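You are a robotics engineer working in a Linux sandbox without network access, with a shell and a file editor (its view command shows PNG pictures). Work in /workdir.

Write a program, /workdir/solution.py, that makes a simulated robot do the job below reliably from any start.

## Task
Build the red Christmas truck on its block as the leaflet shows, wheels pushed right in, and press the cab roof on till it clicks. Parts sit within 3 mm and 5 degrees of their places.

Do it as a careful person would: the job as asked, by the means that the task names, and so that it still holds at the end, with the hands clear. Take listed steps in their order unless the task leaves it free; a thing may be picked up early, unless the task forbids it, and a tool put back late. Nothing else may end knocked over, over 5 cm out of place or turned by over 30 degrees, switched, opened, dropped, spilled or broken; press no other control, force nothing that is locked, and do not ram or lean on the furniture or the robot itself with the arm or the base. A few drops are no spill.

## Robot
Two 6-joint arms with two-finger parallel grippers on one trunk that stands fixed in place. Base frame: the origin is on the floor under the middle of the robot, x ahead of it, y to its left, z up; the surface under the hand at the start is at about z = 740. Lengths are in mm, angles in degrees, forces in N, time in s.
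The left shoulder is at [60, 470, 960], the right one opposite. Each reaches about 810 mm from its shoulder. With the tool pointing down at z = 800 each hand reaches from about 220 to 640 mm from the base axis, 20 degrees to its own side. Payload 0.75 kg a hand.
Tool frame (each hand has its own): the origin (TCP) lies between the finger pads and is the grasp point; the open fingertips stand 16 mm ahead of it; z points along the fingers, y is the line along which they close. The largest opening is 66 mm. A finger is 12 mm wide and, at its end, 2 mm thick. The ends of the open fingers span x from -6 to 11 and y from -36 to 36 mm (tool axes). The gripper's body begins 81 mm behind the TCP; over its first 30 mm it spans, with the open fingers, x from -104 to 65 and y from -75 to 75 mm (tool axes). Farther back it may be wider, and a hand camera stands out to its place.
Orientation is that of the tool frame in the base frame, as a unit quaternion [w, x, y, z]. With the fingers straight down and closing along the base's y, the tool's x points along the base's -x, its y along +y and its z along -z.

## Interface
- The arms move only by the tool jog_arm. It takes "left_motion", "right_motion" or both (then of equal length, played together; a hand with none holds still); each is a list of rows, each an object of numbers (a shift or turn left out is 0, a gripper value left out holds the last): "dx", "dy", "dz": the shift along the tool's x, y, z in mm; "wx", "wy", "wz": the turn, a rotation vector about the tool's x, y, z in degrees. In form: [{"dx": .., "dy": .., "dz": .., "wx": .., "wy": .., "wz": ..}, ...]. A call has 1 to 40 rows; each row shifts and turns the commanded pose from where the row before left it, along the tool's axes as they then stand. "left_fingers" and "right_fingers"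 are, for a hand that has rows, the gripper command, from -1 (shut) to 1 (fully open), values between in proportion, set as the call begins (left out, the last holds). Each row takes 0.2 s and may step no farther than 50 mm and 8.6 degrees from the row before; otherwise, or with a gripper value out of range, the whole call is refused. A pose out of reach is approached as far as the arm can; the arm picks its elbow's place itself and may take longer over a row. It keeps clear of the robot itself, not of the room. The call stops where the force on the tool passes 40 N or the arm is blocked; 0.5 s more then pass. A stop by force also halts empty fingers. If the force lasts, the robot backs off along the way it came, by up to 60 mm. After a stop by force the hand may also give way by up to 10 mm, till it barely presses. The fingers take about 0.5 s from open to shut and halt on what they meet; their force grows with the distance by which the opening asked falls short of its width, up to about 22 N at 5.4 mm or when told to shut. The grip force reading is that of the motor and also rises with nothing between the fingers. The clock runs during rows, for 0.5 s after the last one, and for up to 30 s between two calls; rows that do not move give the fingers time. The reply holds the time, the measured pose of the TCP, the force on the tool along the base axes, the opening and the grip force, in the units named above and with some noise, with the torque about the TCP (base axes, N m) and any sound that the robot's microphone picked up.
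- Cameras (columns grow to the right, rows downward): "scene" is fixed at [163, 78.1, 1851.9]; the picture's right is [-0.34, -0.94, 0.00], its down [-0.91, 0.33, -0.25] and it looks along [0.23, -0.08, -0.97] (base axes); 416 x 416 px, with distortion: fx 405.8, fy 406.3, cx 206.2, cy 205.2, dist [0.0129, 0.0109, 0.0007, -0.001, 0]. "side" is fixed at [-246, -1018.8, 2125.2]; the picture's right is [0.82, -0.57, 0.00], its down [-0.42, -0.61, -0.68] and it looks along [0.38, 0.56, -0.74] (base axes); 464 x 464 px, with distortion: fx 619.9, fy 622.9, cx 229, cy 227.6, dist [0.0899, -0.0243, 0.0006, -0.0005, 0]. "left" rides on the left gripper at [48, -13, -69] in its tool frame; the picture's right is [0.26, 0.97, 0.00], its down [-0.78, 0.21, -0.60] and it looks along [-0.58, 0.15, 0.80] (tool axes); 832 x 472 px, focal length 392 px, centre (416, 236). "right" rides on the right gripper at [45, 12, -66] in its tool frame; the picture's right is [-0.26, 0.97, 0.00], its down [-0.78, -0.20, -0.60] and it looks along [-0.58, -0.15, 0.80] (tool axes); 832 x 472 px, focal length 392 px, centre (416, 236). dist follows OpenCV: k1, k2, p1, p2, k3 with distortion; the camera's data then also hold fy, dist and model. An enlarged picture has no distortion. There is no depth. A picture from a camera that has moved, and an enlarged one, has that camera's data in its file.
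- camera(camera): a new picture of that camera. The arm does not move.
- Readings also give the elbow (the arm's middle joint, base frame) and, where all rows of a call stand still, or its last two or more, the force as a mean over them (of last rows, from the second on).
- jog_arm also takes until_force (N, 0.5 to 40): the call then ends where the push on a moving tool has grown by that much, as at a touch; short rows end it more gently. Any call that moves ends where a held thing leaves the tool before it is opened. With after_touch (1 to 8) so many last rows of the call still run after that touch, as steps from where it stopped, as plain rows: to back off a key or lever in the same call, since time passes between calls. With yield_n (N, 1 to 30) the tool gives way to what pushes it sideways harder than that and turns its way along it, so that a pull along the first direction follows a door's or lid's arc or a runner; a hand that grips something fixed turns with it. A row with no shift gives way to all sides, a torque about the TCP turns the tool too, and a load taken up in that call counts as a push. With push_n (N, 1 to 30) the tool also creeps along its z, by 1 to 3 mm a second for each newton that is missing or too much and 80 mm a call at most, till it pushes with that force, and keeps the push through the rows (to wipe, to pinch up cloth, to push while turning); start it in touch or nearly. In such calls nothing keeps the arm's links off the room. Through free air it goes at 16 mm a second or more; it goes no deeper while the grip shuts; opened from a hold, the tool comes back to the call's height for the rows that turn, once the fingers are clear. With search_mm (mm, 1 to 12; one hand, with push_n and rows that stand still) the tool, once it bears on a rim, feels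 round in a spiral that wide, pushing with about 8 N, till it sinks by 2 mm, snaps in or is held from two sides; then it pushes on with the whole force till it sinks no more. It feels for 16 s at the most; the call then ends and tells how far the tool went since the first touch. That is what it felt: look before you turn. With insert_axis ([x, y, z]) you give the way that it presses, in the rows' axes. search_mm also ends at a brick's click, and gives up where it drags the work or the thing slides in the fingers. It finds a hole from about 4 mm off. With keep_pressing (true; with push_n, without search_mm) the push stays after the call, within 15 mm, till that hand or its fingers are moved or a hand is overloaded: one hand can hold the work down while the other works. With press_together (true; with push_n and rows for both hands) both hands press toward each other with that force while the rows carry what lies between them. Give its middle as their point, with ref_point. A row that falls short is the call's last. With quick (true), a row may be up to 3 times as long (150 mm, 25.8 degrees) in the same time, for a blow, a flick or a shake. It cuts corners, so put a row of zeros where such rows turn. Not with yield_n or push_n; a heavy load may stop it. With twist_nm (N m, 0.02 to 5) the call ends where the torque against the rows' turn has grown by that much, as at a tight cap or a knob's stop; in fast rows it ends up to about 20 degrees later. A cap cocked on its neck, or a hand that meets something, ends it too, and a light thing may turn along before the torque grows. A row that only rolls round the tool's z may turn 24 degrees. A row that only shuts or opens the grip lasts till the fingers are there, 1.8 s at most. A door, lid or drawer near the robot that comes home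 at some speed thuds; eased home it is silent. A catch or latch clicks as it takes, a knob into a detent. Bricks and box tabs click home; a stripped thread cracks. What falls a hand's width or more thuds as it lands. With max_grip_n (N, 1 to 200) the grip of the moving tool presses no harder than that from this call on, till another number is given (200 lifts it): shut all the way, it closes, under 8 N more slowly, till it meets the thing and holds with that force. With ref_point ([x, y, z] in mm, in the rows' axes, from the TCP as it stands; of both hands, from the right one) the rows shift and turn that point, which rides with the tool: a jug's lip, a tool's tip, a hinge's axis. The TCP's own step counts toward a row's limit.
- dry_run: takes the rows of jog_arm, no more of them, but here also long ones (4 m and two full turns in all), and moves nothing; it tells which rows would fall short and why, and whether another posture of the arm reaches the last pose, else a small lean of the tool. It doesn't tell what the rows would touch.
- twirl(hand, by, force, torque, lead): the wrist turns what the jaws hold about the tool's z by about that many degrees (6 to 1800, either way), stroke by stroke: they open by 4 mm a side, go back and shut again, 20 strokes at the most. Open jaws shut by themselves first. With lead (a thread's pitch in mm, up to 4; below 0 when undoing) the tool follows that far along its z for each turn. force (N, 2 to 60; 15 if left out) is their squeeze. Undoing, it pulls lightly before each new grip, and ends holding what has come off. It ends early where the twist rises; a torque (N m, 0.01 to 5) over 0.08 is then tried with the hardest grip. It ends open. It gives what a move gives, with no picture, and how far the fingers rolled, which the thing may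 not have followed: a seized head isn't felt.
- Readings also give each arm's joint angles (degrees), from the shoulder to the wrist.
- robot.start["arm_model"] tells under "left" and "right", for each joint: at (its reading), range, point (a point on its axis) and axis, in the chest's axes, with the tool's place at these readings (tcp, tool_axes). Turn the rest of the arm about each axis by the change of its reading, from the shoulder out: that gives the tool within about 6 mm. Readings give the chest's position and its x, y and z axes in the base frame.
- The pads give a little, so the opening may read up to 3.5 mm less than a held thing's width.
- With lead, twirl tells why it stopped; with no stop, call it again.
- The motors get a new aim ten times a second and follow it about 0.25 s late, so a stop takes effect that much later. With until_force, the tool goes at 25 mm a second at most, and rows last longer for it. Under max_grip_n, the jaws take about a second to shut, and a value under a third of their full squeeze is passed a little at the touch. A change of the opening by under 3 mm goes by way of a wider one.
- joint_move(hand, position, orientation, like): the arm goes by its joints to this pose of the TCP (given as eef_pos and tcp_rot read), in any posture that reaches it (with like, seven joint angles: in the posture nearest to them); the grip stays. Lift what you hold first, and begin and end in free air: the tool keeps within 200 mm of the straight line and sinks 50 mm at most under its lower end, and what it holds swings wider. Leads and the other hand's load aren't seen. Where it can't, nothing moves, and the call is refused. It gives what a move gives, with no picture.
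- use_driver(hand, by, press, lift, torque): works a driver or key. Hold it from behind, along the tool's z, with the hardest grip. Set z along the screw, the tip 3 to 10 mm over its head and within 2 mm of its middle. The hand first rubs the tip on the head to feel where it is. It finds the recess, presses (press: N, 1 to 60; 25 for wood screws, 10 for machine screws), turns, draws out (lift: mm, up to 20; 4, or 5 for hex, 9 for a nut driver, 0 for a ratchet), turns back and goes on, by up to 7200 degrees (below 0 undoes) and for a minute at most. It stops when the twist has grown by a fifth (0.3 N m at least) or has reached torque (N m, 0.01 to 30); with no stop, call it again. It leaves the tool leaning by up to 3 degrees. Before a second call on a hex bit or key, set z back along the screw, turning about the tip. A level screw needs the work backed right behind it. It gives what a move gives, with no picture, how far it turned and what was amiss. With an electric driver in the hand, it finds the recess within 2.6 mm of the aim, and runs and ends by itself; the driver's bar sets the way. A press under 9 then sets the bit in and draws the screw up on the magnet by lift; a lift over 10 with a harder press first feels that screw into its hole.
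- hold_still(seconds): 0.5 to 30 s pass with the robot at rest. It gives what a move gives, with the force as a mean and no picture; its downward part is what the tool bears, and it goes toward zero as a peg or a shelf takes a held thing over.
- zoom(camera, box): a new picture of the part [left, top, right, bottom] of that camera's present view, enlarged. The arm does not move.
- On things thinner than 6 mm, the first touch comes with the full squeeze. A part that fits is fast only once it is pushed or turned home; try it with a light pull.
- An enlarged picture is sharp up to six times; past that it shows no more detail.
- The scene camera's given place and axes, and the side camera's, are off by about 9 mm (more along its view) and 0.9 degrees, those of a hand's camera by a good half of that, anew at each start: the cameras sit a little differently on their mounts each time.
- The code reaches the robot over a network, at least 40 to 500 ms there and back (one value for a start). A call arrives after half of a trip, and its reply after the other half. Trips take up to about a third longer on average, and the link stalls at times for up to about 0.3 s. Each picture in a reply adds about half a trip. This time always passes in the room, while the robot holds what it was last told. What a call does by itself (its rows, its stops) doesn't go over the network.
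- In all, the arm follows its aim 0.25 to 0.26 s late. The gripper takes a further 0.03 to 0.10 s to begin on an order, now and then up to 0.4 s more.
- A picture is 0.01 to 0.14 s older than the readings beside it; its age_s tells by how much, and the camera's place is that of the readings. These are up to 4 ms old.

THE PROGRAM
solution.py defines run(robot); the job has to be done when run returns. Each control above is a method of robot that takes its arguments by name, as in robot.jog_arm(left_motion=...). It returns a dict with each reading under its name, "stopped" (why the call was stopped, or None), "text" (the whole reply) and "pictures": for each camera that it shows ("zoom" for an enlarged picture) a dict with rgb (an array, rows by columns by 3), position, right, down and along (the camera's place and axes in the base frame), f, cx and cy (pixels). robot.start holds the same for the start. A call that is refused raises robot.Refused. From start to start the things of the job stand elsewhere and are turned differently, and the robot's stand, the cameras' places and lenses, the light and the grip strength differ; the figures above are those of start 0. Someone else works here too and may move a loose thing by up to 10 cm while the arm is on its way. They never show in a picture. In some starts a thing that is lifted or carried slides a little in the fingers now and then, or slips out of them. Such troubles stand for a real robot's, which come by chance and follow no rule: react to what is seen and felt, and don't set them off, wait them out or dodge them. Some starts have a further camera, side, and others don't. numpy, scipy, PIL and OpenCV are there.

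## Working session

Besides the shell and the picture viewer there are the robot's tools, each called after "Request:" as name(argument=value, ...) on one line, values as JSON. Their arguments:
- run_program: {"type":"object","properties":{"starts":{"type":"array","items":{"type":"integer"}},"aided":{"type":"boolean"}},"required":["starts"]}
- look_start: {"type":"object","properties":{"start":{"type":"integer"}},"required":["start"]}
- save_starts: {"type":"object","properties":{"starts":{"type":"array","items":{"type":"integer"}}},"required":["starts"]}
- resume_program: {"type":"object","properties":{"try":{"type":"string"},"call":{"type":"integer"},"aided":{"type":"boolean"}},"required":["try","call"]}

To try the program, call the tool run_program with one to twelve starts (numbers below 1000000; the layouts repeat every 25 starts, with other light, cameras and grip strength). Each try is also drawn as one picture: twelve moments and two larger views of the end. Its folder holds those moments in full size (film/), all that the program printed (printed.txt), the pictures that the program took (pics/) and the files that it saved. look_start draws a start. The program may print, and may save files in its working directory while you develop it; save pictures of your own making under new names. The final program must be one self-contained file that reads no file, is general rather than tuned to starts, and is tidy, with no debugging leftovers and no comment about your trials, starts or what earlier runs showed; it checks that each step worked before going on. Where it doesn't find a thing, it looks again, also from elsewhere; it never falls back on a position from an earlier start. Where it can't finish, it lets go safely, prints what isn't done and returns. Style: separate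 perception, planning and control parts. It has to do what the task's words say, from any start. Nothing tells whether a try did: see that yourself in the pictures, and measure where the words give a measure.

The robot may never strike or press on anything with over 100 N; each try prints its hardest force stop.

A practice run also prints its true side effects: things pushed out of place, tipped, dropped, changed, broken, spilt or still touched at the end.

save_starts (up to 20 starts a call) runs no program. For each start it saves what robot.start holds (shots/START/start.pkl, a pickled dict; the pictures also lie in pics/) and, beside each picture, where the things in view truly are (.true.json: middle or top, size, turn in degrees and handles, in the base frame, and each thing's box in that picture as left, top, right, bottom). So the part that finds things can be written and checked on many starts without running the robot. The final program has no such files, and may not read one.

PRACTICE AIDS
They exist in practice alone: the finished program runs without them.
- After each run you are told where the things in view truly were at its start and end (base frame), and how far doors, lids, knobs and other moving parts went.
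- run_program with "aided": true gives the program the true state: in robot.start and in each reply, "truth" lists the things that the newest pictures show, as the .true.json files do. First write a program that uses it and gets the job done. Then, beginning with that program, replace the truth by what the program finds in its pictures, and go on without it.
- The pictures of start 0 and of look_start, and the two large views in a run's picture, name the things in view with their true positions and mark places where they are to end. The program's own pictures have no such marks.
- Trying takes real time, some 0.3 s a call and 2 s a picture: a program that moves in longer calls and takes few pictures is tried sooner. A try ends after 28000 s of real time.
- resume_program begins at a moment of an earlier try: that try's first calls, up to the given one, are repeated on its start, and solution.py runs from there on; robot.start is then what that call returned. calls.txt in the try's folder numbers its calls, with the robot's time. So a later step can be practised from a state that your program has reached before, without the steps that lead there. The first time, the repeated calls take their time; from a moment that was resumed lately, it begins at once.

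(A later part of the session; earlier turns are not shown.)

View /tmp/a.png

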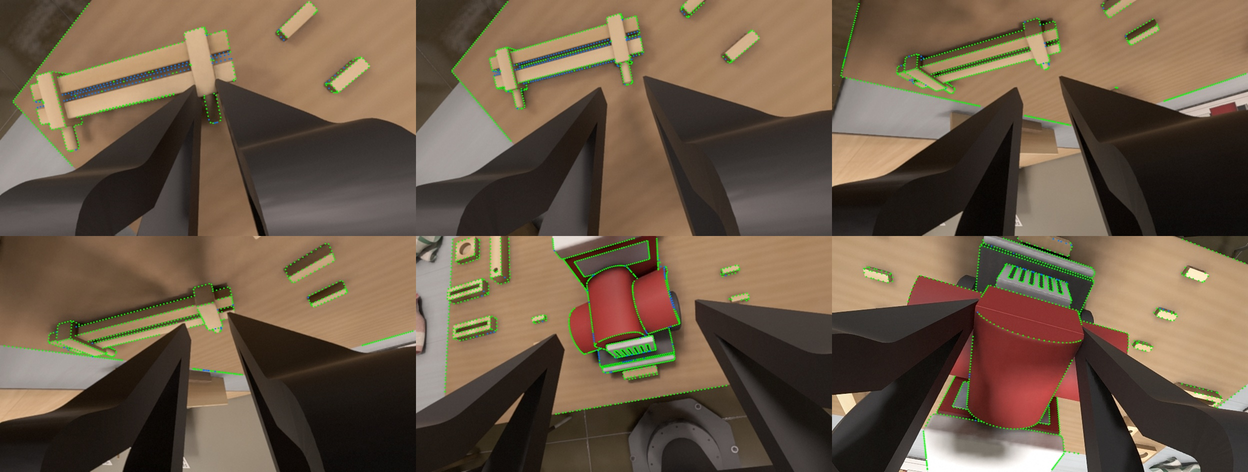

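```bash
cd /workdir; cat out/many_300.txt | tail -30; ps aux | grep -c fake2; wc -l src/*.py
```

```text
8
   237 src/10_geometry.py
   196 src/20_solids.py
   109 src/25_kit.py
    33 src/26_bench.py
   186 src/28_kinds.py
   276 src/30_vision.py
   248 src/35_world.py
   133 src/42_eyes.py
   496 src/50_planning.py
   363 src/55_survey.py
   237 src/60_control.py
   316 src/65_skills.py
   256 src/70_job.py
  3086 total
```

```bash
cd /workdir; cat dev/many.sh; tail -5 out/fake2.txt | cut -c1-200; wc -l out/fake2.txt; nproc; cat src/50_planning.py
```

```text
# many.sh FROM TO : random layouts, two at a time; prints only the odd ones
seq $1 $2 | xargs -P2 -I{} sh -c 'timeout 300 python /workdir/dev/fake2.py {} 2>&1 | tail -3' > /workdir/out/fake2.txt
grep -c . /workdir/out/fake2.txt; grep -v "\[\] \['The truck is built.'\]" /workdir/out/fake2.txt | cut -c1-170
337 32s 18 [] ['The truck is built.']
338 29s 18 [] ['The truck is built.']
339 27s 17 [] ['The truck is built.']
340 27s 16 [] ['The truck is built.']
341 25s 16 [] ['The truck is built.']
42 out/fake2.txt
2


# ======================================================================================
# Planning
# ======================================================================================

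NEVER = 1e3
PICK_PLAY, RELEASE_PLAY = 11.0, 6.0
TALLEST_LOOSE = 112
STAND_OFF = 45
VIEW_DISTANCE = 215
ATTITUDES = np.array([turn(heading * Z) @ turn((180 - tilt) * Y) @ turn(roll * Z)
                      for tilt in range(0, 61, 10) for heading in range(0, 360 if tilt else 1, 20)
                      for roll in range(0, 360, 30)])
Option = namedtuple("Option", "cost part carries is_last")


def apply_all(poses, points):
    return points @ np.swapaxes(poses[..., :3, :3], -1, -2) + poses[..., None, :3, 3]


def cloud(shape, step):
    return np.vstack([shape.skin(step)[0], shape.edges[::max(1, round(step / EDGE_STEP)), :3],
                      shape.corners])


class Relief:
    """The height of what stands on the bench, in cells of 1 mm, grown by several margins."""

    CORNER, CELLS = np.array([-330, -620]), (900, 1300)
    MARGINS = np.array([0, 1, 2, 3, 5, 8, 12, 18])
    FINE = 8

    def __init__(self, bodies):
        self.height = np.full(self.CELLS, -9, np.float32)
        for body in bodies:
            for solid in body.shape.bulk:
                if solid.material != TABLE:
                    self._paint(solid, body.pose)
        grown, self.layers = np.round(self.height * self.FINE).astype(np.int16), []
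        for margin in range(self.MARGINS[-1] + 1):
            if margin in self.MARGINS:
                self.layers.append(grown.ravel())
            kernel = cv2.getStructuringElement((cv2.MORPH_CROSS, cv2.MORPH_RECT)[margin % 2], (3, 3))
            grown = np.maximum(grown + self.FINE, cv2.dilate(grown, kernel) + self.FINE * (margin % 2))

    def _paint(self, solid, where):
        corners = apply(where, solid.corners)
        flat = corners[:, :2] - self.CORNER
        low = np.clip(np.floor(flat.min(0)).astype(int), 0, self.CELLS)
        high = np.clip(np.ceil(flat.max(0)).astype(int) + 1, 0, self.CELLS)
        x, y = np.ogrid[low[0]:high[0], low[1]:high[1]]
        x, y = x + self.CORNER[0], y + self.CORNER[1]
        top = np.full(high - low, corners[:, 2].max())
        for a, b, c, d in solid.planes @ inv(where):
            if c > 0.05:
                top = np.minimum(top, -(a * x + b * y + d) / c)
        for a, b, d in ConvexHull(corners[:, :2]).equations:
            top[a * x + b * y + d > 0] = -99
        window = self.height[low[0]:high[0], low[1]:high[1]]
        np.maximum(window, top, out=window)

    def cells(self, points):
        cell = np.clip(np.rint(points[..., :2] - self.CORNER), 0, np.subtract(self.CELLS, 1)).astype(int)
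        return cell[..., 0] * self.CELLS[1] + cell[..., 1]

    def under(self, points):
        return self.height.ravel()[self.cells(points)]

    def clearance(self, clouds):
        """For each cloud of points the widest margin that it keeps, or -1."""
        cells, z = self.cells(clouds), clouds[..., 2] * self.FINE
        near = np.nonzero(z < self.layers[-1][cells])
        rows, cells, z = near[0], cells[near], z[near]
        out = np.full(len(clouds), self.MARGINS[-1])
        for layer, less in zip(self.layers[::-1], [*self.MARGINS[-2::-1], -1]):
            near = z < layer[cells]
            rows, cells, z = rows[near], cells[near], z[near]
            out[rows] = less
        return out


class Planner:
    """Chooses grips and ways for one hand."""

    def __init__(self, hand):
        self.hand = hand
        self.finger = finger_shape(1)
        fine, coarse = cloud(self.finger, 3), cloud(self.finger, 7)
        self.tip_cloud = fine[fine[:, 2] > 0]
        self.finger_cloud = np.vstack([self.tip_cloud, coarse[coarse[:, 2] <= 0]])
        self.body_cloud = cloud(hand.gripper.shape, 12)
        self.failed_picks, self._holds = [], {}

    def fingers(self, points, openings):
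        one = points + np.multiply.outer(openings, Y / 2)[..., None, :]
        return np.concatenate([one, one * (1, -1, 1)], -2)

    def room(self, relief, tools, opening, load=None):
        """Clearance of the whole gripper, and of what it carries, at these tool poses."""
        points = [self.fingers(self.finger_cloud, opening), self.body_cloud]
        if load is not None:
            points.append(apply(load.local, cloud(load.shape, 6)))
        return relief.clearance(apply_all(np.asarray(tools), np.vstack(points)))

    def holds(self, kind, row):
        """Whether only the pads touch the part in this grip."""
        if (kind, row) not in self._holds:
            points = apply(inv(kind.grips[row, 0]), kind.shape.edges[:, :3])
            beside = np.c_[points[:, 0], np.abs(points[:, 1]) - kind.widths[row] / 2 - 1.5, points[:, 2]]
            self._holds[kind, row] = (self.finger.distance(beside).min() > -0.6
                                      and self.hand.gripper.shape.distance(points).min() > 3)
        return self._holds[kind, row]

    def take_costs(self, part):
        """What each way to take a part costs, with a surcharge on those like one that has failed."""
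        tools, costs = part.pose @ part.kind.takes, part.kind.take_costs
        for failed in self.failed_picks:
            apart = twist_between(failed, tools.reshape(-1, 4, 4)).reshape(*tools.shape[:2], 6)
            costs = costs + 6 * np.exp(-np.sum((apart / 20) ** 2, -1))
        return costs

    def posture_cost(self, tools):
        """How awkward these tool poses are for the arm and for its camera."""
        cost = np.full(tools.shape[:-2], NEVER)
        chosen = tools[..., 2, 2] < -0.25
        tools = tools[chosen]
        joints, spare = self.hand.model.inverse(tools)
        gaze = angle(tools[:, :3, :3] @ self.hand.camera.local[:3, 2], -Z)
        cost[chosen] = (np.interp(spare, (0.5, 3, 8, 20), (20, 10, 3, 0), left=NEVER)
                        + np.interp(joints[:, 2], (20, 35), (5, 0))
                        + (angle(tools[:, :3, 2], -Z) / 40) ** 2 + (np.maximum(gaze - 40, 0) / 25) ** 2
                        + 6 * np.abs(tools[:, 2, 1]) + np.maximum(np.abs(joints[:, 3]) - 100, 0) / 10)
        return cost

    def room_cost(self, relief, tools, widths, play):
        """How tight it is for the gripper at these tool poses, and just above them."""
        fingers = np.concatenate([self.fingers(self.tip_cloud, widths), self.fingers(
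            self.finger_cloud, np.minimum(widths + play, WIDEST))], -2)
        body = apply_all(tools, self.body_cloud)
        elbow, wrist = self.hand.model.elbow_and_wrist(self.hand.model.inverse(tools)[0])
        forearm = wrist[:, None] + np.linspace(0, 0.6, 12)[:, None] * (elbow - wrist)[:, None] - 55 * Z
        off_board = (np.abs(body[..., 1]) > 345) & (body[..., 2] < 40)
        return (np.interp(relief.clearance(apply_all(tools, fingers)), (0, 1, 2, 3, 5), (25, 8, 3, 1, 0), left=NEVER)
                + np.interp(relief.clearance(np.concatenate([body, forearm], 1)), (1, 2, 3, 5, 8, 12),
                            (25, 14, 9, 4, 1.5, 0), left=NEVER)
                + 10 * off_board.any(1))

    def way_out(self, relief, tool, opening, part):
        """The direction in which the open hand best backs off from a part, or comes to it."""
        steps = np.array([3, 6, 10, 16, 24, 34, STAND_OFF])
        fingers = self.fingers(self.finger_cloud[self.finger_cloud[:, 2] > -30], opening)
        best, best_score = Z, -np.inf
        for rise, aside in itertools.product((0, 0.3, 0.6, 1, -1.5), (0, -12, 12, -25, 25)):
            way = unit(rise * Z - (1 - rise) * tool[:3, :3] @ rot(aside * X)[:, 2])
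            tools = np.array([pose(way * step) @ tool for step in steps])
            to_part = part.shape.distance(apply_all(inv(part.pose) @ tools, fingers).reshape(-1, 3))
            to_part = np.minimum(to_part.reshape(len(steps), -1).min(1), 4)
            room = self.room(relief, tools, opening)
            rams = room[-1] < 0 or relief.clearance(apply_all(tools[2:], self.body_cloud)).min() < 0
            score = (np.min(room - steps / 12, initial=3) - 100 * rams
                     + to_part.min() + 2 * np.minimum(to_part, 2.8).sum() - abs(rise) - abs(aside) / 30
                     - NEVER * (way[2] < 0.25 or self.hand.model.inverse(tools[-1], ease=True)[1] < 0))
            if score > best_score:
                best, best_score = way, score
        return best

    def way_in(self, relief, tool, height=0):
        """An offset of about this height from a pose, at which the hand and its load have room all round."""
        offsets = np.array([(x, y, z) for z in range(10, 130, 10) for x in (0, -7, 7) for y in (0, -7, 7)])
        tools = np.array([pose(offset) @ tool for offset in offsets])
        room = self.room(relief, tools, self.hand.opening, self.hand.held)
        return offsets[np.argmin(norm(offsets - height * Z, axis=1) + 30 * np.maximum(5 - room, 0)
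                                 + NEVER * (self.hand.model.inverse(tools, ease=True)[1] < 0))]

    def best_of(self, relief, tools, opening, costs=0.0, play=0.0):
        """The index of the easiest of these tool poses, or None."""
        costs = costs + self.posture_cost(tools)
        chosen = np.argsort(costs)[:150]
        chosen = chosen[costs[chosen] < NEVER]
        if not len(chosen):
            return None
        costs = costs[chosen] + self.room_cost(relief, tools[chosen], np.full(len(chosen), opening), play)
        return chosen[costs.argmin()] if costs.min() < NEVER else None

    def best_goal(self, relief, goals):
        """The easiest of these poses for the part as it is held, or None."""
        part = self.hand.held
        if not goals:
            return None
        places, costs = (np.array(column) for column in zip(*goals))
        twins = part.kind.twins
        tools = (places[:, None] @ np.linalg.inv(part.local @ twins)).reshape(-1, 4, 4)
        best = self.best_of(relief, tools, self.hand.opening, np.repeat(costs, len(twins)), RELEASE_PLAY - 2)
        if best is None:
            return None
        part.relabel(twins[best % len(twins)])
        return places[best // len(twins)]

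    def rest_goal(self, relief, wish):
        """Where to let the held part go: in the wished pose, in a usual rest, or much as it hangs.

        If the fingers are in the way, that is a little above the board.
        """
        part = self.hand.held
        choices = [lambda: [] if wish is None else [(wish, 0)], lambda: rest_poses(part.kind, relief),
                   lambda: rest_poses(part.kind, relief, [(part.pose[2, :3], 0)])]
        for lifts, choice in zip(((0, 3, 6), (0, 3), (0, 3, 6, 12, 25)), choices):
            rests = choice()
            for lift in lifts:
                goal = self.best_goal(relief, [(pose(lift * Z) @ where, cost) for where, cost in rests])
                if goal is not None:
                    return goal
        return None

    def pointing(self, relief, point, target, axis, wish, opening):
        """An easy pose that has a point of the tool at the target and an axis of it about as wished."""
        tools = pose(target) @ ATTITUDES @ pose(-point)
        best = self.best_of(relief, tools, opening, (angle(tools[:, :3, :3] @ axis, wish) / 12) ** 2
                            + np.abs(self.hand.model.inverse(tools)[0][:, 5] - self.hand.joints[5]) / 90)
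        return None if best is None else tools[best]

    def _ladder(self, joints):
        """Postures each a rung higher: straight up, or from the shoulder where that is out of reach."""
        model, rungs = self.hand.model, [joints]
        while model.forward(rungs[-1])[2, 3] < 420 and len(rungs) < 30:
            higher, spare = model.inverse(pose(20 * Z) @ model.forward(rungs[-1]), ease=True)
            rungs.append(higher if spare > 0 else rungs[-1] - (0, 2, 0, 0, 0, 0))
        return np.array(rungs), model.forward(np.array(rungs))[:, 2, 3]

    def route(self, relief, goal, opening):
        """Postures that lead up, across and down to the goal, clear of everything."""
        hand = self.hand
        (up, up_heights), (down, down_heights) = self._ladder(hand.joints), self._ladder(goal)
        ends = hand.model.forward(np.array([hand.joints, goal]))
        distance, turning = gap(*ends)
        far = distance > 70 or turning > 30
        enough = 18 if far else min(8, self.room(relief, ends, opening, hand.held).min())
        lowest = np.vstack([self.body_cloud, [16 * Z]] + (
            [apply(hand.held.local, hand.held.shape.corners)] if hand.held else []))
        for height in range(0, 420, 20):
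            a, b = up[:np.searchsorted(up_heights, height) + 1], down[:np.searchsorted(down_heights, height) + 1]
            count = int(np.abs((b[-1] - a[-1]) * (1, 1, 1, 0.4, 0.4, 0.25)).max() / 1.5) + 2
            tools = hand.model.forward(np.linspace(a[-1], b[-1], count))
            if far and apply_all(tools, lowest)[..., 2].min() < TALLEST_LOOSE:
                continue
            if self.room(relief, tools, opening, hand.held).min() >= max(enough, 1):
                break
        return np.vstack([a, b[::-1]])


def clearest_sight(part, screens, shoulder, used=()):
    """A new direction, on the side of this shoulder, in which a camera sees most of a part's edges."""
    points = apply(part.pose, part.shape.edges[::3, :3])
    outward = unit((part.middle - shoulder) * (1, 1, 0))

    def merit(way):
        eye = part.middle - VIEW_DISTANCE * way
        shown = cast(screens, eye, unit(points - eye))[0] > norm(points - eye, axis=1) - 1.5
        return (shown.mean() + 0.3 * np.abs(way @ part.pose[:3, :3]).min()
                + sum(min(angle(way, other), 40) / 80 for other in used))

    return max((unit(rot(heading * Z) @ outward - dip * Z)
                for heading in range(-45, 46, 15) for dip in (0.7, 1, 1.4, 2.5)[:4 if used else 3]), key=merit)


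class Stance:
    """What each grip costs one hand while a part is at one pose. Tightness is worked out on demand."""

    def __init__(self, planner, relief, kind, where, cost, play, grips, lead_in=None):
        self.planner, self.relief, self.kind, self.where = planner, relief, kind, where
        self.play, self.grips, self.lead_in = play, grips, lead_in
        ends = [where] if lead_in is None else [where, pose(lead_in) @ where]
        self.by_twin = (np.max([planner.posture_cost(end @ grips) for end in ends], 0) + cost).astype(np.float32)
        self.costs = self.by_twin.min(1)
        self.checked = self.costs >= NEVER

    def check(self, rows):
        rows = rows[~self.checked[rows]]
        row, twin = np.nonzero(self.by_twin[rows] < NEVER)
        row = rows[row]
        for k in range(0, len(row), 100):
            r, t = row[k:k + 100], twin[k:k + 100]
            tools = self.where @ self.grips[r, t]
            cost = self.planner.room_cost(self.relief, tools, self.kind.widths[r], self.play)
            if self.lead_in is not None:
                cost = np.maximum(cost, self.planner.room_cost(
                    self.relief, pose(self.lead_in) @ tools, self.kind.widths[r], self.play))
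            self.by_twin[r, t] += cost
        self.costs[rows] = self.by_twin[rows].min(1) + [
            0 if self.planner.holds(self.kind, r) else NEVER for r in rows]
        self.checked[rows] = True

    def grip(self, row):
        return self.grips[row, self.by_twin[row].argmin()]


class Carry:
    """One pick and place: which hand, the grip on the part as it lies, and as it is put down."""

    def __init__(self, pick, place, row, cost):
        self.hand = pick.planner.hand
        self.pick_grip, self.place_grip = pick.grip(row), place.grip(row)
        self.square_grip = pick.kind.grips[row, pick.by_twin[row].argmin() % len(pick.kind.twins)]
        self.width, self.goal, self.cost = pick.kind.widths[row], place.where, cost


def cheapest_carries(picks, rests, places, legs):
    """The cheapest chain of so many carries. Each argument has a row of stances per pose, one per hand."""
    layers = [picks] + [rests] * (legs - 1) + [places]
    grip_costs = picks[0][0].kind.costs
    for _ in range(400):
        tables = [np.array([[stance.costs for stance in row] for row in layer]) for layer in layers]
        arriving = [tables[-1]]
        for table in tables[-2:0:-1]:
            onward = (table + arriving[0].min(0) + grip_costs).min((1, 2))
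            arriving.insert(0, table + onward[:, None, None])
        carries, here, settled = [], 0, True
        for leg in range(legs):
            total = tables[leg][here] + arriving[leg].min(0) + grip_costs
            if total.min() >= NEVER:
                return None
            side, row = np.unravel_index(total.argmin(), total.shape)
            there = arriving[leg][:, side, row].argmin()
            pair = layers[leg][here][side], layers[leg + 1][there][side]
            carries.append(Carry(*pair, row, total.min()))
            if not (pair[0].checked[row] and pair[1].checked[row]):
                settled = False
                both = pair[0].costs + pair[1].costs + grip_costs + NEVER * (pair[0].checked & pair[1].checked)
                rows = np.argsort(both)[:80 // pair[0].grips.shape[1] + 1]
                for stance in pair:
                    stance.check(rows[both[rows] < NEVER])
            here = there
        if settled:
            return carries
    return None


def rest_poses(kind, relief, rests=None, usable=None):
    """Poses in which the part may be put down, with their costs: for each heading, the roomiest spots."""
    usable = np.abs(relief.height) < 0.5 if usable is None else usable
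    free = cv2.distanceTransform(usable.astype(np.uint8), cv2.DIST_L2, 5)
    spots = np.argwhere(free[::8, ::8] > 8) * 8
    spots = np.c_[spots + relief.CORNER, relief.height[tuple(spots.T)]]
    skin, out = cloud(kind.shape, 5), []
    for up, cost in rests or kind.rests:
        sweep = 360 // len(kind.twins) if abs(up @ kind.axis) > 0.99 else 360
        for yaw in range(0, sweep, 30):
            attitude = pose(rotation=rot(yaw * Z) @ swing(up, Z)) @ pose(-kind.shape.middle)
            points = apply(attitude, skin)
            footprint = 4 * np.unique(np.rint(points[:, :2] / 4), axis=0)
            margins = free.ravel()[relief.cells(spots[:, None, :2] + footprint)].min(1)
            for _ in range(10):
                if margins.max(initial=0) > 6:
                    spot = spots[margins.argmax()]
                    out.append((pose(spot - points[:, 2].min() * Z) @ attitude, cost))
                    margins[norm(spots - spot, axis=1) < 55] = 0
    return out


def entries(seat):
    """Poses in which a part may be let go in its seat, with their costs.

    Where the fingers have no room or the arm no reach, a part need only be a little way in, and
    a thin one may lean. It slides the rest of the way, or is pressed home.
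    """
    shape = seat.kind.shape
    out = [(pose(-seat.way * short) @ seat.pose, 0.7 * short)
           for short in np.linspace(0, min(7, seat.depth - 5), 4)]
    if seat.kind in (BED_SIDE, RAIL, TAILGATE):
        along = Y if seat.kind is TAILGATE else X
        pivot = pose((shape.low[2] + 2.5) * Z)
        for lean, pitch in itertools.product((-8, -4, 0, 4, 8), (-2, 0, 2)):
            tipped = pivot @ turn(lean * along + pitch * np.cross(Z, along)) @ inv(pivot)
            out.append((out[3][0] @ tipped, 5 + abs(lean) + 3 * abs(pitch)))
    return out


def plan_carries(planners, relief, part, goals, lead_in=None):
    """The cost of bringing a part to one of the goals, and the carries that it takes.

    If one grip won't do, the part is put down on the board in between.
    """
    kind = part.kind

    def stances(poses, *more):
        return [[Stance(planner, relief, kind, where, cost, *more) for planner in planners]
                for where, cost in poses]

    picks = [[Stance(planner, relief, kind, part.pose, planner.take_costs(part), PICK_PLAY, kind.takes)
              for planner in planners]]
    places = stances(goals, RELEASE_PLAY, kind.grips, lead_in)
    plans, rests = [(NEVER, [])], None
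    for legs, too_dear in ((1, 0), (2, 18), (3, 42)) if places else ():
        if any(cost < too_dear for cost, _ in plans):
            break
        if legs == 2:
            rests = stances(rest_poses(kind, relief), PICK_PLAY, kind.grips)
        carries = cheapest_carries(picks, rests, places, legs) if legs == 1 or rests else None
        if carries:
            plans.append((carries[0].cost + 8 * (legs - 1), carries))
    return min(plans, key=lambda plan: plan[0])


def plan_to_seat(planners, things, part, seat):
    relief = Relief([body for body in things if body is not part])
    lead_in = -seat.way * (seat.depth + (36 if seat.kind is TAILGATE else 6))
    if seat.kind is WHEEL:
        tyre = cloud(WHEEL.shape, 5)
        tyre = apply(seat.pose, tyre[tyre[:, 1] < 0])
        if relief.clearance(np.array([tyre + share * lead_in for share in (0.3, 0.65, 1)])).min() < 2:
            return NEVER, []
    frailty = 25 * (part.kind.costs[:, None] >= FRAIL)
    goals = [(where, cost + frailty) for where, cost in entries(seat)]
    return plan_carries(planners, relief, part, goals, lead_in)


def plan_aside(planners, things, part, spots):
    """A plan to put a part down on the board or just behind it, away from the truck and these spots."""
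    relief = Relief([body for body in things if body is not part])
    x, y = np.indices(relief.CELLS) + relief.CORNER[:, None, None]
    usable = (np.abs(y) > 95) & (np.abs(y) < 305) & np.where(
        x < 180, np.abs(relief.height) < 0.5, (relief.height < -8.5) & (x < 290))
    for spot in spots:
        usable &= np.hypot(x - spot[0], y - spot[1]) > 60
    rests = [(Z, 0)] if part.pose[2, 2] > 0.9 else [(Z, 0), (part.pose[2, :3], 10)]
    goals = []
    for where, cost in rest_poses(part.kind, relief, rests, usable):
        nearness = sum(max(160 - norm(where[:3, 3] - spot), 0) for spot in spots)
        goals.append((where, cost + nearness / 8 + 3 * (where[0, 3] > 150)))
    return plan_carries(planners, relief, part, goals)


def plan_tipping(planners, things, part):
    """A plan to let go of a part that lies badly in such a pose that it tips upright."""
    up, tipped = part.pose[2, :3], part.kind.tipped
    if tipped is None or angle(up, Z) < 25 or angle(up, tipped) > 125:
        return NEVER, []
    relief = Relief([body for body in things if body is not part])
    return plan_carries(planners, relief, part, rest_poses(part.kind, relief, [(tipped, 0)]))


def clearing_options(planners, world, wanted, seat, cost):
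    """Options that begin by putting aside a loose part which is in the way of the wanted one."""
    spots = seat.pose[:3, 3], wanted.middle

    def distance(part):
        return min(norm(part.middle - spot) for spot in spots)

    def cost_without(parts, *instead):
        return plan_to_seat(planners, [*(body for body in world.things if body not in parts), *instead],
                            wanted, seat)[0]

    blockers = [part for part in world.loose if part is not wanted and distance(part) < 170]
    least = cost_without(blockers) if blockers else NEVER
    if least < cost - 12:
        for part in sorted(blockers, key=distance, reverse=True):
            others = [other for other in blockers if other is not part]
            if cost_without(others) < min(least + 20, cost - 12):
                blockers = others
        for part in blockers:
            first, carries = plan_aside(planners, world.things, part, spots)
            if carries:
                then = cost_without(blockers, Part(part.kind, carries[-1].goal))
                yield Option(first + 8 * len(blockers) + 10 * part.times_aside + then, part, carries, False)


def next_carry(planners, world, seat):
    """The part to move next for this seat, its carry, and whether that ends in the seat.

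    Loose parts that are in the way are first put aside. Returns None if nothing helps.
    """
    options = []

    def cheapest():
        return min(options, key=lambda option: option.cost, default=Option(NEVER, None, [], False))

    for part in sorted((part for part in world.loose if part.kind is seat.kind),
                       key=lambda part: norm(part.middle - seat.pose[:3, 3] * (1, 4, 1))):
        cost, carries = plan_to_seat(planners, world.things, part, seat)
        options.append(Option(cost + 12 * len(options), part, carries, len(carries) == 1))
        if cost < 16:
            break
    ranked = sorted(options, key=lambda option: option.cost)
    for direct in ranked:
        if cheapest().cost >= (30 if direct is ranked[0] else NEVER):
            options += clearing_options(planners, world, direct.part, seat, min(direct.cost, NEVER))
    for _, part, _, _ in ranked:
        if cheapest().cost >= 30:
            cost, carries = plan_tipping(planners, world.things, part)
            options.append(Option(cost + 22 + 10 * part.times_aside, part, carries, False))
        if cheapest().cost >= NEVER and part.times_aside < 3:
            cost, carries = plan_aside(planners, world.things, part, [part.middle])
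            options.append(Option(cost, part, carries, False))
    cost, part, carries, is_last = cheapest()
    return (part, carries[0], is_last) if cost < NEVER else None
```

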